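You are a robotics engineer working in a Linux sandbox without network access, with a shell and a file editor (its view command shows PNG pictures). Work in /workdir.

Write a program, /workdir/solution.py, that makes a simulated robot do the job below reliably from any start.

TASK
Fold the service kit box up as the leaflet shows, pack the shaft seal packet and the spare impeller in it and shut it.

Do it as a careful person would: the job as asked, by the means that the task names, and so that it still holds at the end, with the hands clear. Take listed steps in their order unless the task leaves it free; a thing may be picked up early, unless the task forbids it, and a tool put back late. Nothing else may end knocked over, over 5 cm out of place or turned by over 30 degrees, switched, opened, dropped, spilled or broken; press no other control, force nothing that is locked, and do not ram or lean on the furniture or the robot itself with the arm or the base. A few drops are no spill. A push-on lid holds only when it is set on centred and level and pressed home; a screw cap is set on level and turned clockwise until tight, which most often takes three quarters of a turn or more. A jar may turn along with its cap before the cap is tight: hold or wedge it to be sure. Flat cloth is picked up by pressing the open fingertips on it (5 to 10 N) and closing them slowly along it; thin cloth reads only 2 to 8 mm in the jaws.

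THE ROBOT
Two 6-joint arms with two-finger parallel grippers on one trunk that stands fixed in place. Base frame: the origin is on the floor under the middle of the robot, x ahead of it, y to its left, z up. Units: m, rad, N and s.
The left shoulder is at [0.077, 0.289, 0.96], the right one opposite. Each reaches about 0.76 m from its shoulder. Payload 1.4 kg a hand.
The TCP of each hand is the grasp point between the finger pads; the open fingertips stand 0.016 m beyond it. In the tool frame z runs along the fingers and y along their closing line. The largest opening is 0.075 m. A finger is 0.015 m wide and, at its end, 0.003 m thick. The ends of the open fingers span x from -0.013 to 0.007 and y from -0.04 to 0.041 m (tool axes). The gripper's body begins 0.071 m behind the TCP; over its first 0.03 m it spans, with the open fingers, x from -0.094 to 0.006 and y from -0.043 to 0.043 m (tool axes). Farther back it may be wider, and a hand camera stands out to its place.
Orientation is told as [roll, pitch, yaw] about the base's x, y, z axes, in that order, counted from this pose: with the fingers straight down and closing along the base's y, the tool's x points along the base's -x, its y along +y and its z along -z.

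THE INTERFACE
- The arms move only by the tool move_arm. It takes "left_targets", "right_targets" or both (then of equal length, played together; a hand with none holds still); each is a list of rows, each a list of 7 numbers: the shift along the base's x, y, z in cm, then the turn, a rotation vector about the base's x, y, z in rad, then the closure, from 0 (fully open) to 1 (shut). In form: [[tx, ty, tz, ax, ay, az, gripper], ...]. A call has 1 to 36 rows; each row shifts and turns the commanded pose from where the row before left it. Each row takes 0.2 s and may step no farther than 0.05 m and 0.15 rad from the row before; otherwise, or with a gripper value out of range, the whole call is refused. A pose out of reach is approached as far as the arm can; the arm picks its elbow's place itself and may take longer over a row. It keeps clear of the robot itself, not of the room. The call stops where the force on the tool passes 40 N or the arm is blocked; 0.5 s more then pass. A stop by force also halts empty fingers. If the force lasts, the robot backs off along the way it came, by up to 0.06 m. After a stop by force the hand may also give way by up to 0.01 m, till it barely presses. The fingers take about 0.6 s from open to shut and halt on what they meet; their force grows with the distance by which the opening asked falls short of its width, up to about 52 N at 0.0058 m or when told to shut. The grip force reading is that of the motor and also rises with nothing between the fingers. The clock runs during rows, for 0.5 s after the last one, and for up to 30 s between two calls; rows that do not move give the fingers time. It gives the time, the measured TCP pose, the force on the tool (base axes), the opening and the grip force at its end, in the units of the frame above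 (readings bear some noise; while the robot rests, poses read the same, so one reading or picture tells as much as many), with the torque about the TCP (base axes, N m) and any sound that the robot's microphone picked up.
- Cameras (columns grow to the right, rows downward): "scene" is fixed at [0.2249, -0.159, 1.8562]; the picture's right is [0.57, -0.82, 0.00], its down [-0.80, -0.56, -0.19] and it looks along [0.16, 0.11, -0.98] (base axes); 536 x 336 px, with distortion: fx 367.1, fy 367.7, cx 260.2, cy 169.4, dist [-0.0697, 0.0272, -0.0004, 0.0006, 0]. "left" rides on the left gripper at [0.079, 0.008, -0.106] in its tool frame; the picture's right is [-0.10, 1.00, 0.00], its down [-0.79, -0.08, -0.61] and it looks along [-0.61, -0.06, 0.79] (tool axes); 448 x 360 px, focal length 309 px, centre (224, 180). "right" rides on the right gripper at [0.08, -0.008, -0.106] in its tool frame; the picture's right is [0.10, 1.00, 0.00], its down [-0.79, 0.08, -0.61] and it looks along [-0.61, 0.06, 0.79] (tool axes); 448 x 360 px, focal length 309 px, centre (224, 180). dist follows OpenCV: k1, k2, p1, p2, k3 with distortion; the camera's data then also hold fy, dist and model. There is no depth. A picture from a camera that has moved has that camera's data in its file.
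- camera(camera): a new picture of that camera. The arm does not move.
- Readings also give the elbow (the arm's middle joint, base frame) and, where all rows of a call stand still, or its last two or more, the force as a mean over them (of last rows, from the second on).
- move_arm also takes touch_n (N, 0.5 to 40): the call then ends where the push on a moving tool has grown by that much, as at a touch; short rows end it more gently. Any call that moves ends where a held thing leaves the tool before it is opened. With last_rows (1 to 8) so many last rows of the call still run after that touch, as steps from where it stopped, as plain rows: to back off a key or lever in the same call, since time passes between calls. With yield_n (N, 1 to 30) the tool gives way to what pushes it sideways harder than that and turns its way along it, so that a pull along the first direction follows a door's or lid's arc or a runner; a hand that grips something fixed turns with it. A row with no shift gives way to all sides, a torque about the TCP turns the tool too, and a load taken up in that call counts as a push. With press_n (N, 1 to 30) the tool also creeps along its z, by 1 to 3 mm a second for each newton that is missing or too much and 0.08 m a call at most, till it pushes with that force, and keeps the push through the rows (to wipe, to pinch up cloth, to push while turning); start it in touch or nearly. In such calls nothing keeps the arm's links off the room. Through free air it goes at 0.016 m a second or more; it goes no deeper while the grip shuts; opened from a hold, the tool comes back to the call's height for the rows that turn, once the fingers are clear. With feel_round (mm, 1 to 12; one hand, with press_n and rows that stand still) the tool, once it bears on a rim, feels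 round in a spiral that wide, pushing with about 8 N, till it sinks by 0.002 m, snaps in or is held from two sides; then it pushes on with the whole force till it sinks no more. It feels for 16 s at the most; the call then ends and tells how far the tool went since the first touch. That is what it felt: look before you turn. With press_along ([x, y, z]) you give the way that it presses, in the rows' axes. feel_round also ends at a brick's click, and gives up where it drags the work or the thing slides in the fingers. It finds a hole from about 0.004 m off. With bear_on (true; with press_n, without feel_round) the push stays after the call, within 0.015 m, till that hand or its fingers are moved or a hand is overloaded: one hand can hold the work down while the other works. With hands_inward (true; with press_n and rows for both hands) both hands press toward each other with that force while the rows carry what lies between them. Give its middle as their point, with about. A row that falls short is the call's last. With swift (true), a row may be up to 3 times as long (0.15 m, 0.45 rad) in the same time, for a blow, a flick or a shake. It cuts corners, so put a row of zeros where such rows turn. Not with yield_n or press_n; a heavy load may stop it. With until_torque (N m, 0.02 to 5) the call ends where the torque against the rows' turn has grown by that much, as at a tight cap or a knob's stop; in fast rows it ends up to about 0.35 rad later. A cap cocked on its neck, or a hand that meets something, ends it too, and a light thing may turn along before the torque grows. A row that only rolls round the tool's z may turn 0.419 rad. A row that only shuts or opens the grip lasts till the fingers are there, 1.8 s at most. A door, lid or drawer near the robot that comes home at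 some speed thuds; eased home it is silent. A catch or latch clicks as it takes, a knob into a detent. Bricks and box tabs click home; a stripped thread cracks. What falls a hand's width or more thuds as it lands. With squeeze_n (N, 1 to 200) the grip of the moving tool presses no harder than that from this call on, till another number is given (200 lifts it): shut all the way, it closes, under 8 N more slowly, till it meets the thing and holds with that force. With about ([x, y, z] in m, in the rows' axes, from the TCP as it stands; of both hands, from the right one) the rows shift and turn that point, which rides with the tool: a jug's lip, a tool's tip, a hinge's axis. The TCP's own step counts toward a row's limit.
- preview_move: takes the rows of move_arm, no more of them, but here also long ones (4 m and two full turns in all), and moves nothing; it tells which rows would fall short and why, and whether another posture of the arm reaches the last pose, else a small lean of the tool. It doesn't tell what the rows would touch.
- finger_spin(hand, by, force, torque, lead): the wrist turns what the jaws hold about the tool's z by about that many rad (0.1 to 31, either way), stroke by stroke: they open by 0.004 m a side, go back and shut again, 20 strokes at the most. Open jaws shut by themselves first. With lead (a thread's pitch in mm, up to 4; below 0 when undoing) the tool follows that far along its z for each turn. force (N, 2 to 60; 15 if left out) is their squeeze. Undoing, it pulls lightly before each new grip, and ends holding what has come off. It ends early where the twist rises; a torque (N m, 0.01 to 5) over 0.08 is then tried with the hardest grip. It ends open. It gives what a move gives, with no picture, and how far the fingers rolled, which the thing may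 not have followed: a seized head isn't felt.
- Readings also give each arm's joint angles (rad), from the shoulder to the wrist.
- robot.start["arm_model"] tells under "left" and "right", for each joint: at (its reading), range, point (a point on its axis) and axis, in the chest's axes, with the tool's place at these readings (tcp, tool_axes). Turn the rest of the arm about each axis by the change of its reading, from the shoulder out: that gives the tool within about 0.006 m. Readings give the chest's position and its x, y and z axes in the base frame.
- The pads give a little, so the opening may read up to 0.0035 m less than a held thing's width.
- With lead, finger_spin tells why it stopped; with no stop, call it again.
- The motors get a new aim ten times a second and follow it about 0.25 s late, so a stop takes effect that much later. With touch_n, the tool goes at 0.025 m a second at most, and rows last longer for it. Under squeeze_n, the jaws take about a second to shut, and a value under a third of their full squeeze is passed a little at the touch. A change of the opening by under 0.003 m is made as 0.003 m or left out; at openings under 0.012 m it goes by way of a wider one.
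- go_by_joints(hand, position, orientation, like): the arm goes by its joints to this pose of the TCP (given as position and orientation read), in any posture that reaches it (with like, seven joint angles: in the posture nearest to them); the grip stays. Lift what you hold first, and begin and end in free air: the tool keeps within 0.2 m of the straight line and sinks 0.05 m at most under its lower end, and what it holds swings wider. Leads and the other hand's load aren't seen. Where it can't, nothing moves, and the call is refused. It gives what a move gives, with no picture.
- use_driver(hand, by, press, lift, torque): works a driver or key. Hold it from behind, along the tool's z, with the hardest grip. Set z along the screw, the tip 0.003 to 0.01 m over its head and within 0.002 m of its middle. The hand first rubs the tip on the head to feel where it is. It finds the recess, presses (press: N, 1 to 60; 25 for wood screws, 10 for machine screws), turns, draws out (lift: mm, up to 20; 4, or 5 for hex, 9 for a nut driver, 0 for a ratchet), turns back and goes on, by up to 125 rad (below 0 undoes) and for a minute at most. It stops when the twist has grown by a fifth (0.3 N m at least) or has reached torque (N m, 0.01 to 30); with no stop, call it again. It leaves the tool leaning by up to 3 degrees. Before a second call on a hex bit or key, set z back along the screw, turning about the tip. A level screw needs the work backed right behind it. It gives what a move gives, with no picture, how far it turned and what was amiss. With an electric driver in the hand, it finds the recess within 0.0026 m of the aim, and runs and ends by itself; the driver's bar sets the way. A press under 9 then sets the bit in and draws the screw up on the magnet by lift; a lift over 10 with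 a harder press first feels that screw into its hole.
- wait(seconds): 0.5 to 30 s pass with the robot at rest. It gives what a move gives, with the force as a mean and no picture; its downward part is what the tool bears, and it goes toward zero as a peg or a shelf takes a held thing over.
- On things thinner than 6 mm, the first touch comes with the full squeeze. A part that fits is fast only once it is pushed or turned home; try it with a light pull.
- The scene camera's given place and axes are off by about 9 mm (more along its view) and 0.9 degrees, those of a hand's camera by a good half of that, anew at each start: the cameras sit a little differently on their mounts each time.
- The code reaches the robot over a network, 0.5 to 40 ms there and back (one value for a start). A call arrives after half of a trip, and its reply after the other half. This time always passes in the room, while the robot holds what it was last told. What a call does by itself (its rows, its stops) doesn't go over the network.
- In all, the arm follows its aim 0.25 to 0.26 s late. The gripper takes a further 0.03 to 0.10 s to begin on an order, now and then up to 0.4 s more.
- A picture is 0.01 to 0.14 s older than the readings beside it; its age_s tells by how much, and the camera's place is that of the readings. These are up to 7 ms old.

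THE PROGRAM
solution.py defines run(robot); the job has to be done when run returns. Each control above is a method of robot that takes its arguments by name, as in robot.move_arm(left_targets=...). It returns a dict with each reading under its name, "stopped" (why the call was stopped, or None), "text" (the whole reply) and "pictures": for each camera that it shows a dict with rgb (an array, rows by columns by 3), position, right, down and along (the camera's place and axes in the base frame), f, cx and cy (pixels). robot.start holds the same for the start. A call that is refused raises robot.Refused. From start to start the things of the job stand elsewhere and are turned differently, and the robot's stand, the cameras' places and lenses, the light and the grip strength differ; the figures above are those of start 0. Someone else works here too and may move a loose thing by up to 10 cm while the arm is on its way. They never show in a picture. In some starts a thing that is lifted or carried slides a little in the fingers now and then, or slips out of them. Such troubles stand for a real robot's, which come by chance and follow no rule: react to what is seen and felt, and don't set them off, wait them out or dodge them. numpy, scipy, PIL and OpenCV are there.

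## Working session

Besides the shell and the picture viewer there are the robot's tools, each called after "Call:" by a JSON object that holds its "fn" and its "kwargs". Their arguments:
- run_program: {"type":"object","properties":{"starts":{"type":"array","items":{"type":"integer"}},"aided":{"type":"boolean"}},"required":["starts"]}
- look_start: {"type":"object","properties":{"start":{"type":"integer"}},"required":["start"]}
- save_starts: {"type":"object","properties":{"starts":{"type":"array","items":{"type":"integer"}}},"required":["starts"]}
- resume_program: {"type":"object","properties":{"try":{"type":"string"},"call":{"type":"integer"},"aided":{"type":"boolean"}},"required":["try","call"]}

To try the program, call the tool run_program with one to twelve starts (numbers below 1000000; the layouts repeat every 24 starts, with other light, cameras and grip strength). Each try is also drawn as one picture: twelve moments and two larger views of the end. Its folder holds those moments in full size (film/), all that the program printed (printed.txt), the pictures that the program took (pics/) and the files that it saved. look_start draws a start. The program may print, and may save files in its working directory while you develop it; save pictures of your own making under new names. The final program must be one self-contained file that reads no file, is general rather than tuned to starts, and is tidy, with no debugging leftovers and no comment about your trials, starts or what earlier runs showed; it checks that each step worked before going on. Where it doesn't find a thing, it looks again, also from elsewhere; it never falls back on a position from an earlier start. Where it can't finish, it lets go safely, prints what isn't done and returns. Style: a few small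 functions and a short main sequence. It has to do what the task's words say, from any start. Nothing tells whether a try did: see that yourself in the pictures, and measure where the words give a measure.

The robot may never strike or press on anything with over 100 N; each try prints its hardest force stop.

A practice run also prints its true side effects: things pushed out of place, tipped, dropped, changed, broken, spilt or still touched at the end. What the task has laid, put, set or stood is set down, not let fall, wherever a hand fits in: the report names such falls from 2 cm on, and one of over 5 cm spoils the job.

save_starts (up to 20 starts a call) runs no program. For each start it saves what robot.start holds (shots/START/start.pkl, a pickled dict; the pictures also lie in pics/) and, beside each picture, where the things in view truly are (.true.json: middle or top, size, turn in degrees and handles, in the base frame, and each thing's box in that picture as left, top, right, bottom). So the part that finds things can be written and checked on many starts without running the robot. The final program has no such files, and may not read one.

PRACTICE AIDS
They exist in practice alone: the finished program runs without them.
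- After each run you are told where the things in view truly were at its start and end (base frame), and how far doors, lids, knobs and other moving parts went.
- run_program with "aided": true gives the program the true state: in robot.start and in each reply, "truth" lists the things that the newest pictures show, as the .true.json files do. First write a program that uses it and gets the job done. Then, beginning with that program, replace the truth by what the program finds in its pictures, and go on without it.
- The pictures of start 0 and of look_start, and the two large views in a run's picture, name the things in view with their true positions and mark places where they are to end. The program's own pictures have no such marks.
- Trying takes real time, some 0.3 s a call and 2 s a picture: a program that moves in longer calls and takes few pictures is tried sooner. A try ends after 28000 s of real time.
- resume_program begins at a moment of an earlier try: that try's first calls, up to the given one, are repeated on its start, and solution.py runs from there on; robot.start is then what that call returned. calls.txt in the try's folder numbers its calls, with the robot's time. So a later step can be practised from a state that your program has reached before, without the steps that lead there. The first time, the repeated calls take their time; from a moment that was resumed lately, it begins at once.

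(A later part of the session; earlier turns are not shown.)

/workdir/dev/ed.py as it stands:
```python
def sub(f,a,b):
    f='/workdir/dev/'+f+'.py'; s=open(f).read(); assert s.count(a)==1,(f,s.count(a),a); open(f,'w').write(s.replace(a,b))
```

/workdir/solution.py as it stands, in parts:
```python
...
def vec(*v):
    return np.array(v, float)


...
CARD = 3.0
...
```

View /workdir/runs/136_start2029/film.png

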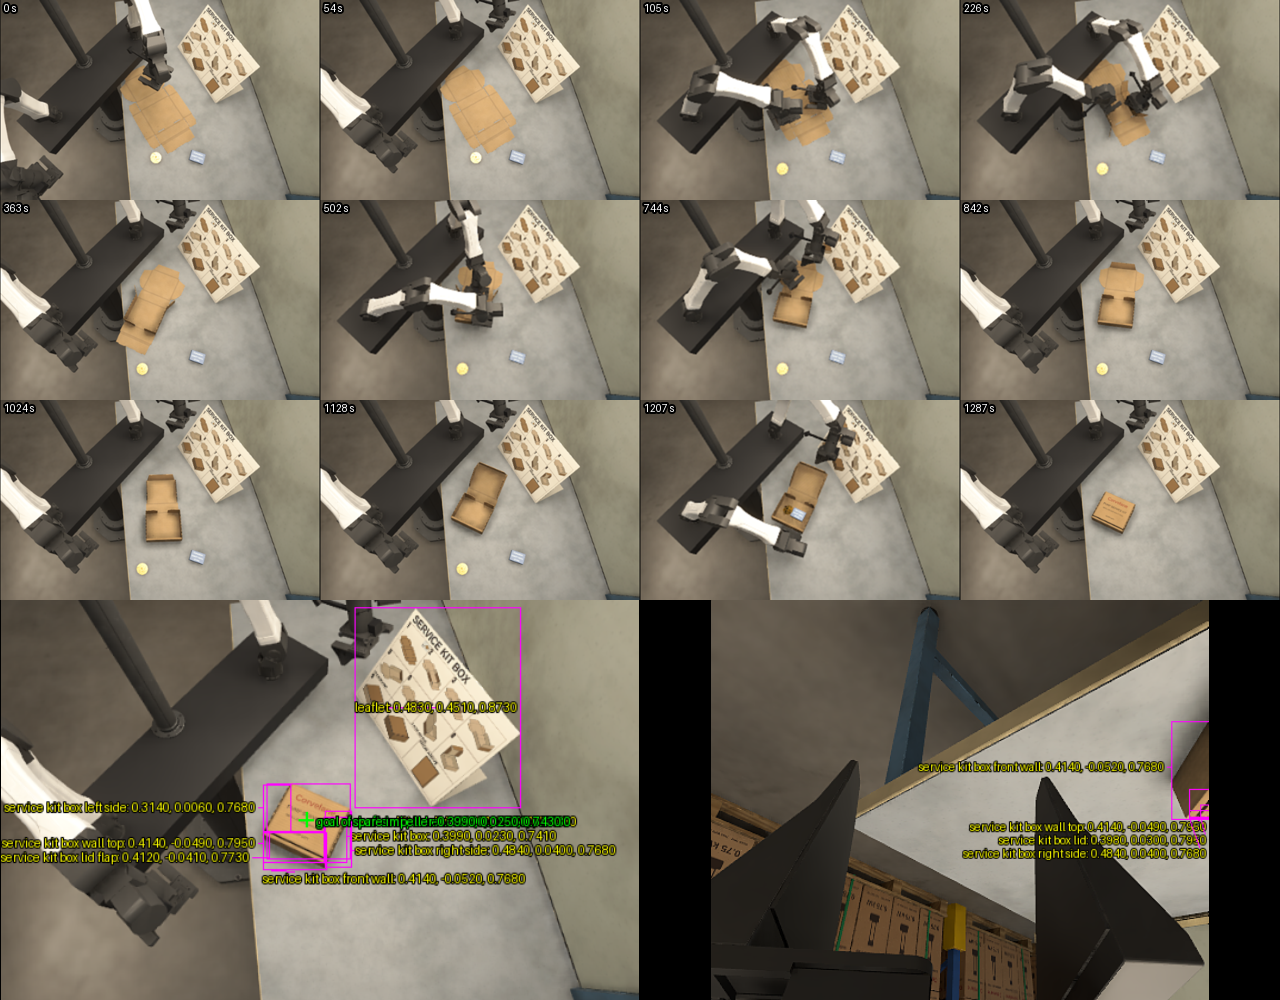

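```bash
cd /workdir; cat dev/p4.py
```

```text
from p3 import *

# ---------------------------------------------------------------- the packet and the impeller

LEANS = np.arange(-10, 46, 5)
PACKED = {"packet": vec(29, 3, CARD), "impeller": vec(-43, 3, CARD)}
BERTH = {"packet": ((-14, -55), (76, 66)), "impeller": ((-77, -55), (77, 66))}
RADIUS = {"packet": 43, "impeller": 27}
# how far beyond its middle a fingertip goes down to draw an item: the impeller is too smooth unless its hub is hooked
HOOK = {"packet": 0, "impeller": 20}

# a hand, its place over the table, and how far its fingers lean ahead
VANTAGES = [("right", 350, -170, -5), ("right", 450, -170, 22), ("left", 450, 80, 22), ("right", 440, -40, 0),
            ("right", 500, -300, 15), ("left", 380, 150, 0)]


def see_item(rig, item, camera, within):
    """Look for an item round its last known place, and tell whether it was seen.

    The scene camera is the less exact, so it overrules that place only if the item has clearly moved.
    """
    overview, far, known = rig.overview(camera), camera == "scene", rig.items[item][0]
    lookalikes = far & (grown(rig.leaflet, 8) | rig.box_cells(overview.eye))
    allowed = ~grown(~rig.table | rig.leaflet | lookalikes, 2) & (GRID[..., 0] < 860)
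    place, yaw, agrees = overview.find_item(item, known, allowed, within, far)
    print("see", item, camera, place[:2], yaw, round(agrees, 2))
    seen = agrees > (0.65 if far else 0.45)
    if seen and np.linalg.norm((place - known)[:2]) >= 22 * far:
        rig.items[item] = place, yaw
    return seen


def look_down(rig, name, x, y, lean):
    """Take a hand to where its camera has a wide view of the table."""
    hover(rig, name, rig.local(vec(x, y, 920)), rig.axes.T @ leaning(0, lean) @ upright(180))


def look_around(rig, see):
    """Try each hand's camera from several places, till one sees what is wanted."""
    for name, *vantage in VANTAGES:
        look_down(rig, name, *vantage)
        seen = see(name)
        withdraw(rig, name)
        if seen:
            return True
    return False


def find_item(rig, item, from_above=True):
    withdraw(rig, *HANDS)
    if from_above and see_item(rig, item, "scene", 1000):
        return
    if not look_around(rig, lambda name: see_item(rig, item, name, 1000)):
        raise Stuck(f"the {item} is not to be seen")


def item_place(rig, item):
    return rig.local(rig.items[item][0]) * [1, 1, 0]


def other_cells(rig, item):
    """The cells that the other item covers."""
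    return silhouette([hull for n, pose in rig.items.items() if n != item for hull in item_hulls(n, *pose)])


def obstacles(rig, item):
    """Points of the raised card and of the other item's top, in the box frame."""
    return np.r_[raised_card(rig), rig.local(GRID[other_cells(rig, item)][::2]) * [1, 1, 0] + 16 * Z]


def grasp_paths(rig, item, name, places, sides):
    """For each place, camera side and lean: the fingertips' place, the tool axes, and a score for going down there."""
    axes = np.array([[leaning(side, -lean) @ upright(side) for lean in LEANS] for side in sides])
    tips = places[:, None, None] + 7 * axes[..., 2] / -axes[..., 2:, 2] + (7 + 6 * np.abs(axes[..., 2:, 0])) * Z
    axes = np.broadcast_to(axes, tips.shape + (3,))
    score = rate(rig, name, tips[..., None, :] + [0 * Z, 70 * Z], np.stack([axes] * 2, -3), np.zeros((2, 3)))[0]
    things = obstacles(rig, item)
    room = np.array([clearance(things, t, a, 66) for t, a in zip(tips, axes)])
    return tips, axes, score - np.abs(LEANS - 10) / 150 - np.maximum(1.5 - room / 4, 0)


def pick_paths(rig, item, name):
    yaw = rig.items[item][1] - rig.belief.x[3]
    sides = (yaw, yaw + 180) if item == "packet" else range(0, 360, 15)
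    return grasp_paths(rig, item, name, item_place(rig, item)[None], sides)


def plan_carry(rig, item, goals, goal_sides, goal_cost):
    """The best hand, and its poses for picking up and for setting down, which share one lean."""
    best = (-np.inf,)
    for name in HANDS:
        *pick, first = pick_paths(rig, item, name)
        first = rig.vary(first)
        *put, second = grasp_paths(rig, item, name, goals, goal_sides)
        second = second - np.reshape(goal_cost, (-1, 1, 1))
        for k in range(len(LEANS)):
            i, j = (np.unravel_index(s[..., k].argmax(), s.shape[:2]) + (k,) for s in (first, second))
            score = min(first[i], second[j]) + 0.1 * (first[i] + second[j])
            if score > best[0]:
                best = score, name, [a[i] for a in pick], [a[j] for a in put]
    return best


def pick_up(rig, item, name, tip, axes):
    """Close the jaws on the item with the fingertips down on the table, and lift it a little."""
    rig.to(name, tip + 28 * Z, axes)
    rig.to(name, tip, force=-1.5 * Z, speed=40)
    rig.stay(name)
    rig.play()
    rig.debug("down", name)
    if rig.at(name)[0][2] > tip[2] + 9:
        raise Stuck(f"a finger came down on the {item}")
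    rig.to(name, force=0 * Z)
    rig.jaws(name, 0)
    rig.play(squeeze_n=20)
    rig.debug("gripped", name)
    if abs(rig.arms[name].opening - SIZES[item][1]) > 9:
        raise Stuck(f"the {item} is not in the jaws")
    rig.to(name, tip + 25 * Z)


def set_down(rig, item, name, tip, axes):
    """Lower the item till it bears, and let go. Tells whether it got all the way down."""
    rig.to(name, tip + 30 * Z, axes)
    rig.stay(name)
    rig.play()
    if rig.at(name)[0][2] < tip[2] + 38:
        rig.to(name, tip + 12 * Z)
        rig.to(name, tip, force=-2.5 * Z, speed=25)
        rig.stay(name, 2)
        rig.play()
    rig.debug("set", name)
    if abs(rig.arms[name].opening - SIZES[item][1]) > 9:
        raise Stuck(f"the {item} has slipped out")
    down = rig.at(name)[0][2] < tip[2] + 10
    rig.to(name, force=0 * Z)
    if down:
        rig.jaws(name, 66)
    rig.to(name, tip + (80 if down else 120) * Z)
    rig.play()
    return down


def close_in(rig, item, *goal):
    """Bring a hand over the item, going by its own camera. Returns the plan for carrying it, or None."""
    misses = 0
    for _ in range(6):
        score, name, (tip, axes), put = plan_carry(rig, item, *goal)
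        print("carry", item, name, round(score, 2), tip, axes[:, 2] * 10, put[0], put[1][:, 0] * 10)
        if score < 0.1:
            return None
        rig.arms[name].point, over = TIP, tip + 20 * Z - 50 * axes[:, 2]
        if np.linalg.norm(rig.at(name)[0] - over) < 16 and np.linalg.norm(logm(rig.at(name)[1] @ axes.T)) < 0.4:
            return name, (tip, axes), put
        withdraw(rig, other(name))
        hover(rig, name, over, axes)
        if not see_item(rig, item, name, 130):
            find_item(rig, item, from_above=misses % 2 == 0)
            misses += 1
    raise Stuck(f"the {item} could not be closed in on")


def carry(rig, item, goals, goal_sides, goal_cost=0):
    """Take an item to the best of the goals, low over the table. Tells whether any could be reached."""
    plan = close_in(rig, item, goals, goal_sides, goal_cost)
    if not plan:
        return False
    name, (tip, axes), (goal, put) = plan
    pick_up(rig, item, name, tip, axes)
    whence = rig.arms[name].pose()
    way, things = np.linspace(tip, goal, 30), obstacles(rig, item)
    heights = np.clip(25 + np.max(things[:, 2] * (cdist(way[:, :2], things[:, :2]) < 85), 1), 25, 77)
    rise = max(np.argmax(heights > 25) - 1, 0)
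    rig.to(name, way[rise] + 25 * Z, speed=100)
    rig.to(name, way[rise] + heights.max() * Z)
    hover(rig, name, goal + heights.max() * Z, put, width=0)
    for _ in range(3):
        if np.linalg.norm(goal) < SIDE:
            rig.look(name)
            rig.to(name, goal + 73 * Z, put)
        rig.debug("carried", name)
        if set_down(rig, item, name, goal, put):
            yaw = rig.items[item][1] + logm(put @ axes.T)[2] / DEG
            rig.items[item] = rig.origin + rig.axes @ (goal * [1, 1, 0]), yaw
            return True
    tip, axes = rig.local(whence[0]), rig.axes.T @ whence[1]
    hover(rig, name, tip + 73 * Z, axes, width=0)
    set_down(rig, item, name, tip, axes)
    raise Stuck(f"the {item} could not be set down")


def plan_draw(rig, item):
    """The best hand, its tool axes, where its lower fingertip goes down from the item's middle, and the way to draw."""
    room = distance_to(~rig.table | rig.leaflet | rig.box_cells() | other_cells(rig, item))
    card, place, home = rig.belief.outline()[::3], rig.items[item][0], rig.arms["right"].shoulder
    best = (-np.inf,)
    choices = product(HANDS, (90, -90), range(38, 69, 6), range(-60, 61, 15), range(50, 211, 40))
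    for name, roll, lean, toward, far in choices:
        way, radial = bearing(place - home) + toward, bearing(place - rig.arms[name].shoulder)
        path = place - np.linspace(0.3, 1, 6)[:, None] * far * heading(way)
        axes = rig.axes.T @ leaning(radial, lean) @ upright(radial + roll)
        touch = HOOK[item] * heading(radial) @ rig.axes + SIZES[item] * Z
        tips = rig.local(np.array([place, path[-1]])) + touch + axes @ (TIP - finger(-Z, axes, OPEN))
        score, balls = rate(rig, name, np.linspace(*tips, 4), np.array([axes] * 4), np.array([-5 * Z] * 4))
        off_card = (cdist(balls[:4].reshape(-1, 3), card).min(1) - np.tile(RADII, 4)).min()
        gap = min(off_card + 35, lookup(room, path).min())
        score -= lean / 100 + far / 1000 + HOOK[item] * ((way - radial) / 130) ** 2 + max(50 - gap, 0) / 5
        score -= max(np.linalg.norm((path[-1] - home)[:2]) - 515, 0) / 80
        if score > best[0]:
            best = score, name, axes, touch, -far * heading(way) @ rig.axes
    return best


def draw_in(rig, item):
    """Press a fingertip on an item that is too far off to be gripped, and draw it nearer."""
    score, name, axes, touch, shift = plan_draw(rig, item)
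    print("draw", item, name, round(score, 2), shift, round(np.arccos(-axes[2, 2]) / DEG))
    if score < -2.5:
        return find_item(rig, item, from_above=False)
    rig.arms[name].point = finger(-Z, axes, OPEN)
    rig.travel(name, item_place(rig, item) + 75 * Z + 0.2 * shift, axes, width=OPEN)
    rig.stay(name)
    rig.play()
    before = item_place(rig, item)
    seen = see_item(rig, item, name, 130)
    if seen and np.linalg.norm(item_place(rig, item) - before) < 35:
        top = item_place(rig, item) + touch
        rig.to(name, top + 25 * Z)
        rig.to(name, top, speed=30)
        rig.to(name, force=-5 * Z)
        rig.to(name, force=2 * unit(shift) - 5 * Z)
        rig.to(name, top + shift, speed=40)
        rig.to(name, force=-5 * Z)
        rig.play()
        rig.debug("drawn", name)
    find_item(rig, item, from_above=seen)


def free_spots(rig, item, way, later):
    """The best places to leave an item: within easy reach, out of the way, and if possible of the way later on."""
    def short(cells, margin):
        return np.maximum(margin - distance_to(cells), 0)

    reach = np.linalg.norm((GRID - rig.arms["right"].shoulder)[..., :2], axis=2)
    crowded = (short(~rig.table, 48) + short(other_cells(rig, item), 72)
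               + short(rig.leaflet | rig.box_cells() | way, RADIUS[item] + 30))
    cost = (np.interp(reach, (250, 350, 480, 595, 700), (2, 0, 0, 0.5, 8)) + crowded / 15
            + short(rig.leaflet | later, RADIUS[item] + 35) / 45
            + np.linalg.norm(GRID - rig.items[item][0], axis=2) / 1500)
    return GRID[::4, ::4].reshape(-1, 3)[np.argsort(cost[::4, ::4], None)[:4]]


def put_aside(rig, item, way=False, later=False):
    """Take an item to a free spot. If the right hand can't grip it, move the one that crowds it or draw it nearer."""
    withdraw(rig, *HANDS)
    for neighbour in set(rig.items) - {item}:
        see_item(rig, neighbour, "scene", 130)
    apart = {n: np.linalg.norm((place - rig.items[item][0])[:2]) for n, (place, _) in rig.items.items()}
    movable = [n for n in sorted(apart, key=apart.get) if apart[n] < 88 and pick_paths(rig, n, "right")[2].max() > 0.2]
    if movable:
        spots = free_spots(rig, movable[0], way, later)
        if np.linalg.norm((spots[0] - rig.items[movable[0]][0])[:2]) > 18:
            carry(rig, movable[0], rig.local(spots) * [1, 1, 0], range(0, 360, 15), np.arange(len(spots)) / 10)
    else:
        draw_in(rig, item)
    withdraw(rig, *HANDS)
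    find_box_again(rig)


def find_in_box(rig, item, overview):
    """The item's place and yaw if it shows on the box's floor, else None."""
    others = [rig.origin + hull @ rig.axes.T for n, hull in rig.packed.items() if n != item]
    floor = (np.abs(rig.local(GRID)[..., :2]) < (SIDE, END)).all(-1) & ~silhouette(others, overview.eye)
    place, yaw, agrees = overview.find_item(item, rig.origin, floor, 80)
    print("inside", item, rig.local(place), round(agrees, 2), round(yaw - rig.belief.x[3]))
    return (place, yaw) if agrees > 0.35 else None


def lies_in_box(rig, item):
    name = peer(rig, PACKED[item] + 112 * Z, 20, (0, 150, 180, 210))
    picture = rig.picture(name)
    rig.belief.loosen(3, 1)
    rig.look(name, picture)
    pose = find_in_box(rig, item, rig.overview(name, picture))
    withdraw(rig, name, other(name))
    rig.items[item] = pose or rig.items[item]
    return pose is not None


def in_the_way(rig, item):
    """Whether an item in the box lies where the lid's wings and flap, the back wall or the other item are to go."""
    corners, (least, most) = rig.local(item_hulls(item, *rig.items[item])[0])[:, :2], BERTH[item]
    return np.any((corners < least) | (corners > most))


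def pack(rig, item):
    """Set an item down at its place in the box, and once more if it has slid off that place."""
    inside = rig.retries and not see_item(rig, item, "scene", 1000) and lies_in_box(rig, item)
    for _ in range(6):
        if inside and (rig.retries > 4 or not in_the_way(rig, item)):
            break
        if carry(rig, item, PACKED[item][None], (0, 180)):
            inside = lies_in_box(rig, item)
        elif not inside:
            put_aside(rig, item, silhouette(item_hulls(item, *rig.items[item])))
    if not inside:
        raise Stuck(f"the {item} is not in the box")
    rig.packed[item] = rig.local(item_hulls(item, *rig.items.pop(item))[0])
```

```bash
cd /workdir; cat dev/mont.py; python dev/mont.py 136_start2029 577 581 588 592 597 600 602 606 611 614 616 665; sed -n 515,575p runs/136_start2029/calls.txt | tr '\n' ';'
```

```text
import sys,cv2,numpy as np,glob
run=sys.argv[1]; ims=[]
for n in sys.argv[2:]:
    f=glob.glob(f'/workdir/runs/{run}/pics/{int(n):03d}_*.png')[0]; im=cv2.resize(cv2.imread(f),(448,360)) if 'scene' not in f else cv2.resize(cv2.imread(f)[30:330,80:453],(448,360))
    cv2.putText(im,f.split('/')[-1][:-4],(5,20),0,0.6,(0,255,255),2); ims.append(im)
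while len(ims)%3: ims.append(ims[0]*0)
cv2.imwrite('/workdir/dev/out/m.png',np.vstack([np.hstack(ims[i:i+3]) for i in range(0,len(ims),3)]))
515 1097.5 s move_arm;516 1098.6 s move_arm;517 1099.6 s move_arm;518 1100.5 s move_arm;519 1107.1 s move_arm;520 1114.1 s move_arm;521 1116.1 s move_arm;522 1120.7 s move_arm;523 1124.1 s move_arm;524 1124.1 s camera;525 1128.0 s move_arm;526 1128.1 s camera;527 1132.0 s move_arm;528 1132.1 s camera;529 1140.2 s move_arm;530 1141.6 s move_arm;531 1145.8 s move_arm;532 1145.8 s camera;533 1146.2 s camera;534 1149.2 s move_arm;535 1149.2 s camera;536 1151.9 s move_arm;537 1154.5 s move_arm;538 1158.0 s move_arm;539 1158.1 s camera;540 1159.9 s move_arm;541 1161.8 s move_arm;542 1164.8 s move_arm;543 1166.6 s move_arm;544 1166.6 s camera;545 1170.4 s move_arm;546 1172.8 s move_arm;547 1172.8 s camera;548 1174.3 s move_arm;549 1174.3 s camera;550 1176.8 s move_arm;551 1179.1 s move_arm;552 1184.6 s move_arm;553 1184.6 s camera;554 1186.4 s move_arm;555 1188.3 s move_arm;556 1191.3 s move_arm;557 1193.1 s move_arm;558 1193.1 s camera;559 1196.6 s move_arm;560 1199.1 s move_arm;561 1199.2 s camera;562 1201.0 s move_arm;563 1201.1 s camera;564 1207.3 s move_arm;565 1209.0 s move_arm;566 1211.0 s move_arm;567 1212.7 s move_arm;568 1214.5 s move_arm;569 1216.0 s move_arm;570 1217.4 s move_arm;571 1218.7 s move_arm;572 1220.1 s move_arm;573 1221.4 s move_arm;574 1222.8 s move_arm;575 1223.9 s move_arm;
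```

View /workdir/dev/out/m.png

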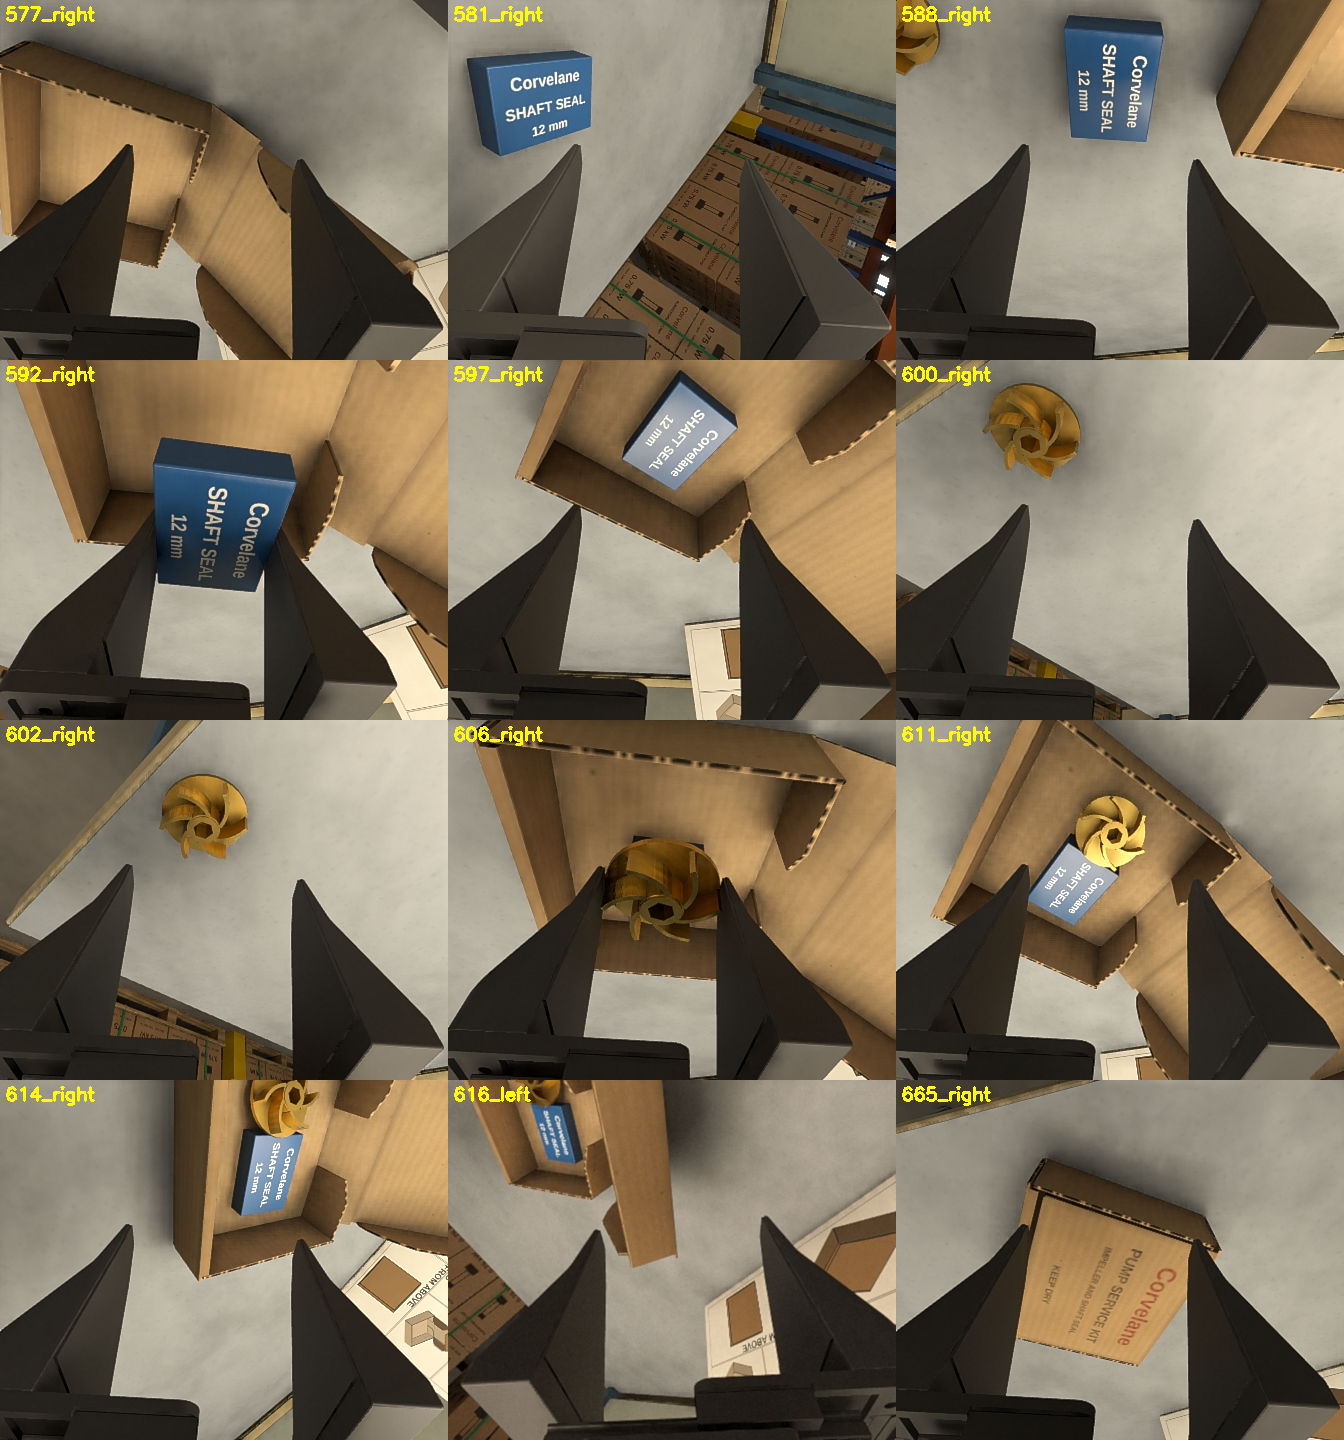

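```bash
cd /workdir/dev; python - <<'E'
from ed import sub
sub('p4','PACKED = {"packet": vec(29, 3, CARD), "impeller": vec(-43, 3, CARD)}','PACKED = {"packet": vec(32, 3, CARD), "impeller": vec(-44, 3, CARD)}')
sub('p4','"packet": ((-14, -55), (76, 66))','"packet": ((-12, -55), (77, 66))')
E
cd ..; cp dev/sol_full.py solution.py; cat dev/sb.sh
```

```text
#!/bin/bash
# setbacks of a batch
for d in /workdir/runs/$1_*; do echo "--- $(basename $d): $(grep -o '== [a-z]*' $d/log.txt | tail -1)"; grep -E 'SETBACK|Error|   ! ' $d/log.txt | grep -v "heard: click" | sed 's/ l:.*//' | cut -c1-${2:-170} | head -${3:-12}; done
```

Call:
{"fn": "run_program", "kwargs": {"starts": [1403,1409,1400,1406,2040,2041,2042,2043,2044,2045,2046,2047], "aided": true}}

```text
start 1403: the program ran to its end; ended at 1585 s after 761 calls; force stops 0; side effects: none; picture: runs/137_start1403/film.png
truly, at the start (base frame, m): service kit box middle [0.321, 0.095, 0.741], turned 35.0 degrees; shaft seal packet middle [0.615, -0.089, 0.749], turned -44.0 degrees; service kit box inside top [0.32, 0.096, 0.743], turned 35.0 degrees; spare impeller middle [0.589, -0.188, 0.748], turned -150.0 degrees; service kit box back wall middle [0.262, 0.179, 0.741], turned to -0.0 degrees (shut 90.0, open 0.0); service kit box right side middle [0.414, 0.16, 0.741], turned to -0.0 degrees (shut 90.0, open 0.0); service kit box right back ear middle [0.354, 0.244, 0.741], turned to 0.0 degrees (shut 90.0, open 0.0); service kit box left side middle [0.229, 0.029, 0.741], turned to -0.0 degrees (shut 90.0, open 0.0); service kit box front wall middle [0.381, 0.01, 0.741], turned to -0.0 degrees (shut 90.0, open 0.0); service kit box left back ear middle [0.17, 0.113, 0.741], turned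 to 0.0 degrees (shut 90.0, open 0.0); service kit box lid middle [0.205, 0.259, 0.741], turned to 0.0 degrees (shut 90.0, open 0.0); service kit box wall top middle [0.398, -0.014, 0.741], turned to -0.0 degrees (shut 90.0, open 0.0); service kit box right front ear middle [0.472, 0.076, 0.741], turned to -0.0 degrees (shut 90.0, open 0.0); service kit box left front ear middle [0.288, -0.054, 0.741], turned to -0.0 degrees (shut 90.0, open 0.0); service kit box right lid wing middle [0.287, 0.321, 0.741], turned to 0.0 degrees (shut 90.0, open 0.0); service kit box inner wall middle [0.415, -0.038, 0.741], turned to -0.0 degrees (shut 90.0, open 0.0)
truly, at the end (base frame, m): service kit box middle [0.407, -0.006, 0.741], turned 14.0 degrees; service kit box wall top middle [0.425, -0.077, 0.795], turned to 86.1 degrees (shut 90.0, open 0.0); service kit box front wall middle [0.426, -0.081, 0.768], turned to 89.5 degrees (shut 90.0, open 0.0); service kit box lid flap middle [0.423, -0.069, 0.774], turned to 88.0 degrees (shut 90.0, open 0.0); service kit box left side middle [0.323, -0.027, 0.768], turned to 89.6 degrees (shut 90.0, open 0.0); leaflet middle [0.592, 0.266, 0.873], turned -40.0 degrees; service kit box lid middle [0.405, 0.001, 0.795], turned to 91.6 degrees (shut 90.0, open 0.0); service kit box right side middle [0.491, 0.015, 0.768], turned to 90.0 degrees (shut 90.0, open 0.0)
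truly, parts that move: service kit box back wall turns from 90 (shut) to 0 (open) degrees: -0 at the start, -3.1 to 90.5 on the way, 87.6 at the end; service kit box right side turns from 90 (shut) to 0 (open) degrees: -0 at the start, -0 to 158.2 on the way, 90 at the end; service kit box right back ear turns from 90 (shut) to 0 (open) degrees: 0 at the start, -69.1 to 147.1 on the way, 89.5 at the end; service kit box left side turns from 90 (shut) to 0 (open) degrees: -0 at the start, -0 to 153.8 on the way, 89.6 at the end; service kit box front wall turns from 90 (shut) to 0 (open) degrees: -0 at the start, -0 to 90.5 on the way, 89.5 at the end; service kit box left back ear turns from 90 (shut) to 0 (open) degrees: 0 at the start, -55 to 146.7 on the way, 89.5 at the end; service kit box lid turns from 90 (shut) to 0 (open) degrees: 0 at the start, -0.6 to 92.2 on the way, 91.6 at the end; service kit box wall top turns from 90 (shut) to 0 (open) degrees: -0 at the start, -0.1 to 98.4 on the way, 86.1 at the end

start 1409: the program ran to its end; ended at 1980 s after 943 calls; force stops 0; side effects: none; picture: runs/137_start1409/film.png
truly, at the start (base frame, m): service kit box middle [0.378, 0.138, 0.741], turned 26.0 degrees; shaft seal packet middle [0.525, -0.039, 0.749], turned 15.0 degrees; service kit box inside top [0.377, 0.14, 0.743], turned 26.0 degrees; spare impeller middle [0.582, -0.121, 0.748], turned -133.0 degrees; service kit box left side middle [0.275, 0.089, 0.741], turned to -0.0 degrees (shut 90.0, open 0.0); service kit box left back ear middle [0.231, 0.182, 0.741], turned to 0.0 degrees (shut 90.0, open 0.0); service kit box back wall middle [0.333, 0.231, 0.741], turned to -0.0 degrees (shut 90.0, open 0.0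); service kit box left front ear middle [0.32, -0.003, 0.741], turned to -0.0 degrees (shut 90.0, open 0.0); service kit box front wall middle [0.422, 0.045, 0.741], turned to -0.0 degrees (shut 90.0, open 0.0); service kit box wall top middle [0.435, 0.018, 0.741], turned to -0.0 degrees (shut 90.0, open 0.0); service kit box right side middle [0.48, 0.187, 0.741], turned to -0.0 degrees (shut 90.0, open 0.0); service kit box left lid wing middle [0.197, 0.278, 0.741], turned to 0.0 degrees (shut 90.0, open 0.0); service kit box inner wall middle [0.448, -0.008, 0.741], turned to -0.0 degrees (shut 90.0, open 0.0); service kit box lid middle [0.291, 0.32, 0.741], turned to 0.0 degrees (shut 90.0, open 0.0); service kit box right back ear middle [0.435, 0.279, 0.741], turned to 0.0 degrees (shut 90.0, open 0.0); service kit box right front ear middle [0.524, 0.094, 0.741], turned to -0.0 degrees (shut 90.0, open 0.0)
truly, at the end (base frame, m): service kit box wall top middle [0.426, -0.054, 0.795], turned to 87.8 degrees (shut 90.0, open 0.0); service kit box front wall middle [0.426, -0.057, 0.768], turned to 89.5 degrees (shut 90.0, open 0.0); service kit box lid flap middle [0.423, -0.046, 0.773], turned to 87.4 degrees (shut 90.0, open 0.0); service kit box left side middle [0.324, -0.005, 0.768], turned to 90.5 degrees (shut 90.0, open 0.0); service kit box left lid wing middle [0.326, 0.0, 0.774], turned to 88.7 degrees (shut 90.0, open 0.0); service kit box lid middle [0.405, 0.024, 0.795], turned to 92.3 degrees (shut 90.0, open 0.0); service kit box right side middle [0.491, 0.039, 0.768], turned to 89.7 degrees (shut 90.0, open 0.0); leaflet middle [0.677, 0.366, 0.873], turned -60.0 degrees
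truly, parts that move: service kit box left side turns from 90 (shut) to 0 (open) degrees: -0 at the start, -0.1 to 149.9 on the way, 90.5 at the end; service kit box left back ear turns from 90 (shut) to 0 (open) degrees: 0 at the start, -40.6 to 147.6 on the way, 89.5 at the end; service kit box back wall turns from 90 (shut) to 0 (open) degrees: -0 at the start, -1.7 to 90.5 on the way, 87.6 at the end; service kit box left front ear turns from 90 (shut) to 0 (open) degrees: -0 at the start, -40.7 to 148.3 on the way, 89.6 at the end; service kit box front wall turns from 90 (shut) to 0 (open) degrees: -0 at the start, -0 to 90.5 on the way, 89.5 at the end; service kit box wall top turns from 90 (shut) to 0 (open) degrees: -0 at the start, -0.6 to 98.4 on the way, 87.8 at the end; service kit box right side turns from 90 (shut) to 0 (open) degrees: -0 at the start, -0 to 149.6 on the way, 89.7 at the end; service kit box left lid wing turns from 90 (shut) to 0 (open) degrees: 0 at the start, 0 to 156.1 on the way, 88.7 at the end

start 1400: the program ran to its end; ended at 1641 s after 793 calls; force stops 0; side effects: none; picture: runs/137_start1400/film.png
truly, at the start (base frame, m): service kit box middle [0.388, 0.226, 0.741], turned 28.0 degrees; shaft seal packet middle [0.597, 0.011, 0.749], turned 83.0 degrees; service kit box inside top [0.387, 0.227, 0.743], turned 28.0 degrees; spare impeller middle [0.521, -0.056, 0.748], turned 74.0 degrees; service kit box left back ear middle [0.24, 0.263, 0.741], turned to 0.0 degrees (shut 90.0, open 0.0); service kit box back wall middle [0.34, 0.317, 0.741], turned to -0.0 degrees (shut 90.0, open 0.0); service kit box left side middle [0.288, 0.172, 0.741], turned to -0.0 degrees (shut 90.0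, open 0.0); service kit box left lid wing middle [0.202, 0.358, 0.741], turned to 0.0 degrees (shut 90.0, open 0.0); service kit box lid middle [0.293, 0.403, 0.741], turned to 0.0 degrees (shut 90.0, open 0.0); service kit box left front ear middle [0.337, 0.082, 0.741], turned to -0.0 degrees (shut 90.0, open 0.0); service kit box right back ear middle [0.44, 0.369, 0.741], turned to 0.0 degrees (shut 90.0, open 0.0); service kit box front wall middle [0.437, 0.135, 0.741], turned to -0.0 degrees (shut 90.0, open 0.0); service kit box right side middle [0.488, 0.279, 0.741], turned to -0.0 degrees (shut 90.0, open 0.0); service kit box wall top middle [0.451, 0.108, 0.741], turned to -0.0 degrees (shut 90.0, open 0.0); service kit box right lid wing middle [0.382, 0.454, 0.741], turned to 0.0 degrees (shut 90.0, open 0.0); service kit box lid flap middle [0.249, 0.486, 0.741], turned to 0.0 degrees (shut 90.0, open 0.0)
truly, at the end (base frame, m): service kit box wall top middle [0.437, -0.048, 0.795], turned to 85.7 degrees (shut 90.0, open 0.0); service kit box front wall middle [0.438, -0.051, 0.768], turned to 89.5 degrees (shut 90.0, open 0.0); service kit box inner wall middle [0.436, -0.044, 0.769], turned to 93.5 degrees (shut 90.0, open 0.0); service kit box lid flap middle [0.435, -0.04, 0.773], turned to 87.4 degrees (shut 90.0, open 0.0); service kit box left side middle [0.336, 0.003, 0.768], turned to 90.2 degrees (shut 90.0, open 0.0); leaflet middle [0.593, 0.562, 0.873], turned -32.0 degrees; service kit box lid middle [0.418, 0.03, 0.795], turned to 92.3 degrees (shut 90.0, open 0.0)
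truly, parts that move: service kit box left back ear turns from 90 (shut) to 0 (open) degrees: 0 at the start, -64.8 to 147.3 on the way, 89.5 at the end; service kit box back wall turns from 90 (shut) to 0 (open) degrees: -0 at the start, -4.3 to 90.4 on the way, 87.6 at the end; service kit box left side turns from 90 (shut) to 0 (open) degrees: -0 at the start, -0.1 to 156.9 on the way, 90.2 at the end; service kit box left lid wing turns from 90 (shut) to 0 (open) degrees: 0 at the start, 0 to 160.4 on the way, 91.8 at the end; service kit box lid turns from 90 (shut) to 0 (open) degrees: 0 at the start, -0.4 to 94.7 on the way, 92.3 at the end; service kit box left front ear turns from 90 (shut) to 0 (open) degrees: -0 at the start, -64.9 to 147.5 on the way, 89.6 at the end; service kit box right back ear turns from 90 (shut) to 0 (open) degrees: 0 at the start, -68.9 to 147.3 on the way, 89.5 at the end; service kit box front wall turns from 90 (shut) to 0 (open) degrees: -0 at the start, -0 to 90.5 on the way, 89.5 at the end

start 1406: the program ran to its end; ended at 1399 s after 667 calls; force stops 0; side effects: none; picture: runs/137_start1406/film.png
truly, at the start (base frame, m): service kit box middle [0.329, 0.16, 0.741], turned 53.0 degrees; shaft seal packet middle [0.714, 0.013, 0.749], turned -110.0 degrees; service kit box inside top [0.328, 0.161, 0.743], turned 53.0 degrees; spare impeller middle [0.527, -0.103, 0.748], turned 18.0 degrees; service kit box right side middle [0.398, 0.25, 0.741], turned to -0.0 degrees (shut 90.0, open 0.0); service kit box right back ear middle [0.316, 0.312, 0.741], turned to 0.0 degrees (shut 90.0, open 0.0); service kit box back wall middle [0.247, 0.223, 0.741], turned to -0.0 degrees (shut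 90.0, open 0.0); service kit box right front ear middle [0.479, 0.187, 0.741], turned to -0.0 degrees (shut 90.0, open 0.0); service kit box front wall middle [0.411, 0.097, 0.741], turned to -0.0 degrees (shut 90.0, open 0.0); service kit box wall top middle [0.435, 0.079, 0.741], turned to -0.0 degrees (shut 90.0, open 0.0); service kit box left side middle [0.26, 0.07, 0.741], turned to -0.0 degrees (shut 90.0, open 0.0); service kit box inner wall middle [0.458, 0.061, 0.741], turned to -0.0 degrees (shut 90.0, open 0.0); service kit box right lid wing middle [0.229, 0.365, 0.741], turned to 0.0 degrees (shut 90.0, open 0.0); service kit box left back ear middle [0.179, 0.132, 0.741], turned to 0.0 degrees (shut 90.0, open 0.0); service kit box lid middle [0.169, 0.282, 0.741], turned to 0.0 degrees (shut 90.0, open 0.0); service kit box left front ear middle [0.342, 0.008, 0.741], turned to -0.0 degrees (shut 90.0, open 0.0)
truly, at the end (base frame, m): service kit box wall top middle [0.426, -0.033, 0.795], turned to 81.9 degrees (shut 90.0, open 0.0); service kit box front wall middle [0.427, -0.036, 0.768], turned to 89.5 degrees (shut 90.0, open 0.0); service kit box lid flap middle [0.425, -0.025, 0.768], turned to 85.7 degrees (shut 90.0, open 0.0); service kit box left side middle [0.329, 0.026, 0.768], turned to 90.6 degrees (shut 90.0, open 0.0); leaflet middle [0.621, 0.452, 0.873], turned -39.0 degrees; service kit box lid middle [0.413, 0.046, 0.792], turned to 94.1 degrees (shut 90.0, open 0.0)
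truly, parts that move: service kit box right side turns from 90 (shut) to 0 (open) degrees: -0 at the start, -0 to 154.2 on the way, 89.7 at the end; service kit box right back ear turns from 90 (shut) to 0 (open) degrees: 0 at the start, -56.3 to 148.3 on the way, 89.5 at the end; service kit box back wall turns from 90 (shut) to 0 (open) degrees: -0 at the start, -1.8 to 87.9 on the way, 87.7 at the end; service kit box right front ear turns from 90 (shut) to 0 (open) degrees: -0 at the start, -56.3 to 147.6 on the way, 89.6 at the end; service kit box front wall turns from 90 (shut) to 0 (open) degrees: -0 at the start, -0 to 90.5 on the way, 89.5 at the end; service kit box wall top turns from 90 (shut) to 0 (open) degrees: -0 at the start, -0 to 98.4 on the way, 81.9 at the end; service kit box left side turns from 90 (shut) to 0 (open) degrees: -0 at the start, -0 to 158 on the way, 90.6 at the end; service kit box inner wall turns from 90 (shut) to 0 (open) degrees: -0 at the start, -1.4 to 110.5 on the way, 97.2 at the end

start 2040: the program ran to its end; ended at 1114 s after 554 calls; force stops 0; side effects: none; picture: runs/137_start2040/film.png
truly, at the start (base frame, m): service kit box middle [0.338, 0.105, 0.741], turned 45.0 degrees; shaft seal packet middle [0.613, -0.237, 0.749], turned -173.0 degrees; service kit box inside top [0.337, 0.106, 0.743], turned 45.0 degrees; spare impeller middle [0.562, -0.062, 0.748], turned 34.0 degrees; service kit box back wall middle [0.265, 0.177, 0.741], turned to -0.0 degrees (shut 90.0, open 0.0); service kit box left side middle [0.259, 0.024, 0.741], turned to -0.0 degrees (shut 90.0, open 0.0); service kit box front wall middle [0.412, 0.032, 0.741], turned to -0.0 degrees (shut 90.0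, open 0.0); service kit box right side middle [0.418, 0.185, 0.741], turned to -0.0 degrees (shut 90.0, open 0.0); service kit box left back ear middle [0.186, 0.096, 0.741], turned to 0.0 degrees (shut 90.0, open 0.0); service kit box wall top middle [0.433, 0.011, 0.741], turned to -0.0 degrees (shut 90.0, open 0.0); service kit box right back ear middle [0.344, 0.257, 0.741], turned to 0.0 degrees (shut 90.0, open 0.0); service kit box left front ear middle [0.332, -0.048, 0.741], turned to -0.0 degrees (shut 90.0, open 0.0); service kit box right front ear middle [0.491, 0.113, 0.741], turned to -0.0 degrees (shut 90.0, open 0.0); service kit box inner wall middle [0.454, -0.009, 0.741], turned to -0.0 degrees (shut 90.0, open 0.0); service kit box lid middle [0.195, 0.246, 0.741], turned to 0.0 degrees (shut 90.0, open 0.0); service kit box left lid wing middle [0.121, 0.175, 0.741], turned to 0.0 degrees (shut 90.0, open 0.0)
truly, at the end (base frame, m): service kit box middle [0.414, 0.031, 0.741], turned 10.0 degrees; shaft seal packet middle [0.449, 0.04, 0.752], turned -169.0 degrees; service kit box inside top [0.414, 0.033, 0.743], turned 10.0 degrees; spare impeller middle [0.371, 0.024, 0.751], turned 3.0 degrees; service kit box wall top middle [0.427, -0.041, 0.795], turned to 88.7 degrees (shut 90.0, open 0.0); service kit box front wall middle [0.427, -0.045, 0.768], turned to 89.5 degrees (shut 90.0, open 0.0); service kit box inner wall middle [0.426, -0.038, 0.769], turned to 90.5 degrees (shut 90.0, open 0.0); service kit box lid flap middle [0.425, -0.033, 0.774], turned to 88.0 degrees (shut 90.0, open 0.0); service kit box left back ear middle [0.345, 0.093, 0.768], turned to 89.5 degrees (shut 90.0, open 0.0); leaflet middle [0.608, 0.331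, 0.873], turned -62.0 degrees; service kit box left side middle [0.329, 0.016, 0.768], turned to 90.4 degrees (shut 90.0, open 0.0); service kit box left lid wing middle [0.333, 0.02, 0.775], turned to 91.3 degrees (shut 90.0, open 0.0); service kit box right front ear middle [0.483, -0.031, 0.768], turned to 89.6 degrees (shut 90.0, open 0.0); service kit box right back ear middle [0.457, 0.113, 0.768], turned to 89.5 degrees (shut 90.0, open 0.0); service kit box lid middle [0.413, 0.038, 0.795], turned to 91.6 degrees (shut 90.0, open 0.0)
truly, parts that move: service kit box back wall turns from 90 (shut) to 0 (open) degrees: -0 at the start, -1.9 to 90.5 on the way, 87.6 at the end; service kit box left side turns from 90 (shut) to 0 (open) degrees: -0 at the start, -0 to 152.7 on the way, 90.4 at the end; service kit box front wall turns from 90 (shut) to 0 (open) degrees: -0 at the start, -0 to 90.5 on the way, 89.5 at the end; service kit box right side turns from 90 (shut) to 0 (open) degrees: -0 at the start, -0 to 150.3 on the way, 89.7 at the end; service kit box left back ear turns from 90 (shut) to 0 (open) degrees: 0 at the start, -51.1 to 147.5 on the way, 89.5 at the end; service kit box wall top turns from 90 (shut) to 0 (open) degrees: -0 at the start, -0.2 to 98.4 on the way, 88.7 at the end; service kit box right back ear turns from 90 (shut) to 0 (open) degrees: 0 at the start, -41.9 to 146.6 on the way, 89.5 at the end; service kit box left front ear turns from 90 (shut) to 0 (open) degrees: -0 at the start, -51.2 to 148.1 on the way, 89.6 at the end

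start 2041: the program ran to its end; ended at 1411 s after 707 calls; force stops 0; side effects: none; picture: runs/137_start2041/film.png
truly, at the start (base frame, m): service kit box middle [0.421, 0.169, 0.741], turned 25.0 degrees; shaft seal packet middle [0.524, -0.183, 0.749], turned -166.0 degrees; service kit box inside top [0.42, 0.171, 0.743], turned 25.0 degrees; spare impeller middle [0.451, -0.123, 0.748], turned 144.0 degrees; service kit box left back ear middle [0.275, 0.214, 0.741], turned to 0.0 degrees (shut 90.0, open 0.0); service kit box left side middle [0.319, 0.121, 0.741], turned to -0.0 degrees (shut 90.0, open 0.0); service kit box back wall middle [0.377, 0.263, 0.741], turned to -0.0 degrees (shut 90.0, open 0.0); service kit box left lid wing middle [0.241, 0.31, 0.741], turned to 0.0 degrees (shut 90.0, open 0.0); service kit box lid middle [0.335, 0.351, 0.741], turned to 0.0 degrees (shut 90.0, open 0.0); service kit box left front ear middle [0.363, 0.028, 0.741], turned to -0.0 degrees (shut 90.0, open 0.0); service kit box front wall middle [0.465, 0.076, 0.741], turned to -0.0 degrees (shut 90.0, open 0.0); service kit box right back ear middle [0.479, 0.311, 0.741], turned to 0.0 degrees (shut 90.0, open 0.0); service kit box wall top middle [0.478, 0.049, 0.741], turned to -0.0 degrees (shut 90.0, open 0.0); service kit box right side middle [0.523, 0.218, 0.741], turned to -0.0 degrees (shut 90.0, open 0.0); service kit box lid flap middle [0.295, 0.436, 0.741], turned to 0.0 degrees (shut 90.0, open 0.0); service kit box right lid wing middle [0.426, 0.398, 0.741], turned to 0.0 degrees (shut 90.0, open 0.0)
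truly, at the end (base frame, m): service kit box middle [0.448, -0.159, 0.741], turned 6.0 degrees; shaft seal packet middle [0.484, -0.155, 0.752], turned -175.0 degrees; service kit box inside top [0.448, -0.157, 0.743], turned 6.0 degrees; spare impeller middle [0.406, -0.165, 0.751], turned 127.0 degrees; service kit box left lid wing middle [0.346, -0.008, 0.824], turned to 77.4 degrees (shut 90.0, open 0.0); service kit box lid flap middle [0.427, 0.045, 0.881], turned to 80.0 degrees (shut 90.0, open 0.0); service kit box lid middle [0.43, 0.014, 0.809], turned to 37.0 degrees (shut 90.0, open 0.0); service kit box left back ear middle [0.383, -0.09, 0.768], turned to 87.2 degrees (shut 90.0, open 0.0); service kit box left front ear middle [0.399, -0.238, 0.768], turned to 89.6 degrees (shut 90.0, open 0.0); service kit box right lid wing middle [0.511, 0.009, 0.824], turned to 97.5 degrees (shut 90.0, open 0.0); service kit box wall top middle [0.456, -0.232, 0.795], turned to 84.6 degrees (shut 90.0, open 0.0); service kit box back wall middle [0.438, -0.057, 0.748], turned to 13.5 degrees (shut 90.0, open 0.0); service kit box left side middle [0.362, -0.168, 0.768], turned to 89.5 degrees (shut 90.0, open 0.0); service kit box front wall middle [0.456, -0.235, 0.768], turned to 89.5 degrees (shut 90.0, open 0.0); service kit box right back ear middle [0.498, -0.079, 0.768], turned to 87.4 degrees (shut 90.0, open 0.0); service kit box right side middle [0.535, -0.15, 0.768], turned to 89.1 degrees (shut 90.0, open 0.0)
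truly, parts that move: service kit box left back ear turns from 90 (shut) to 0 (open) degrees: 0 at the start, -55.6 to 147.2 on the way, 87.2 at the end; service kit box left side turns from 90 (shut) to 0 (open) degrees: -0 at the start, -0 to 154 on the way, 89.5 at the end; service kit box back wall turns from 90 (shut) to 0 (open) degrees: -0 at the start, -1.8 to 90.5 on the way, 13.5 at the end; service kit box left lid wing turns from 90 (shut) to 0 (open) degrees: 0 at the start, 0 to 145.8 on the way, 77.4 at the end; service kit box lid turns from 90 (shut) to 0 (open) degrees: 0 at the start, -0.6 to 80.5 on the way, 37 at the end; service kit box left front ear turns from 90 (shut) to 0 (open) degrees: -0 at the start, -55.7 to 147.3 on the way, 89.6 at the end; service kit box front wall turns from 90 (shut) to 0 (open) degrees: -0 at the start, -0 to 90.5 on the way, 89.5 at the end; service kit box right back ear turns from 90 (shut) to 0 (open) degrees: 0 at the start, -45.5 to 147.4 on the way, 87.4 at the end

start 2042: the program ran to its end; ended at 1352 s after 658 calls; force stops 1, the hardest at 40 N; side effects: kit box lid is still touched; picture: runs/137_start2042/film.png
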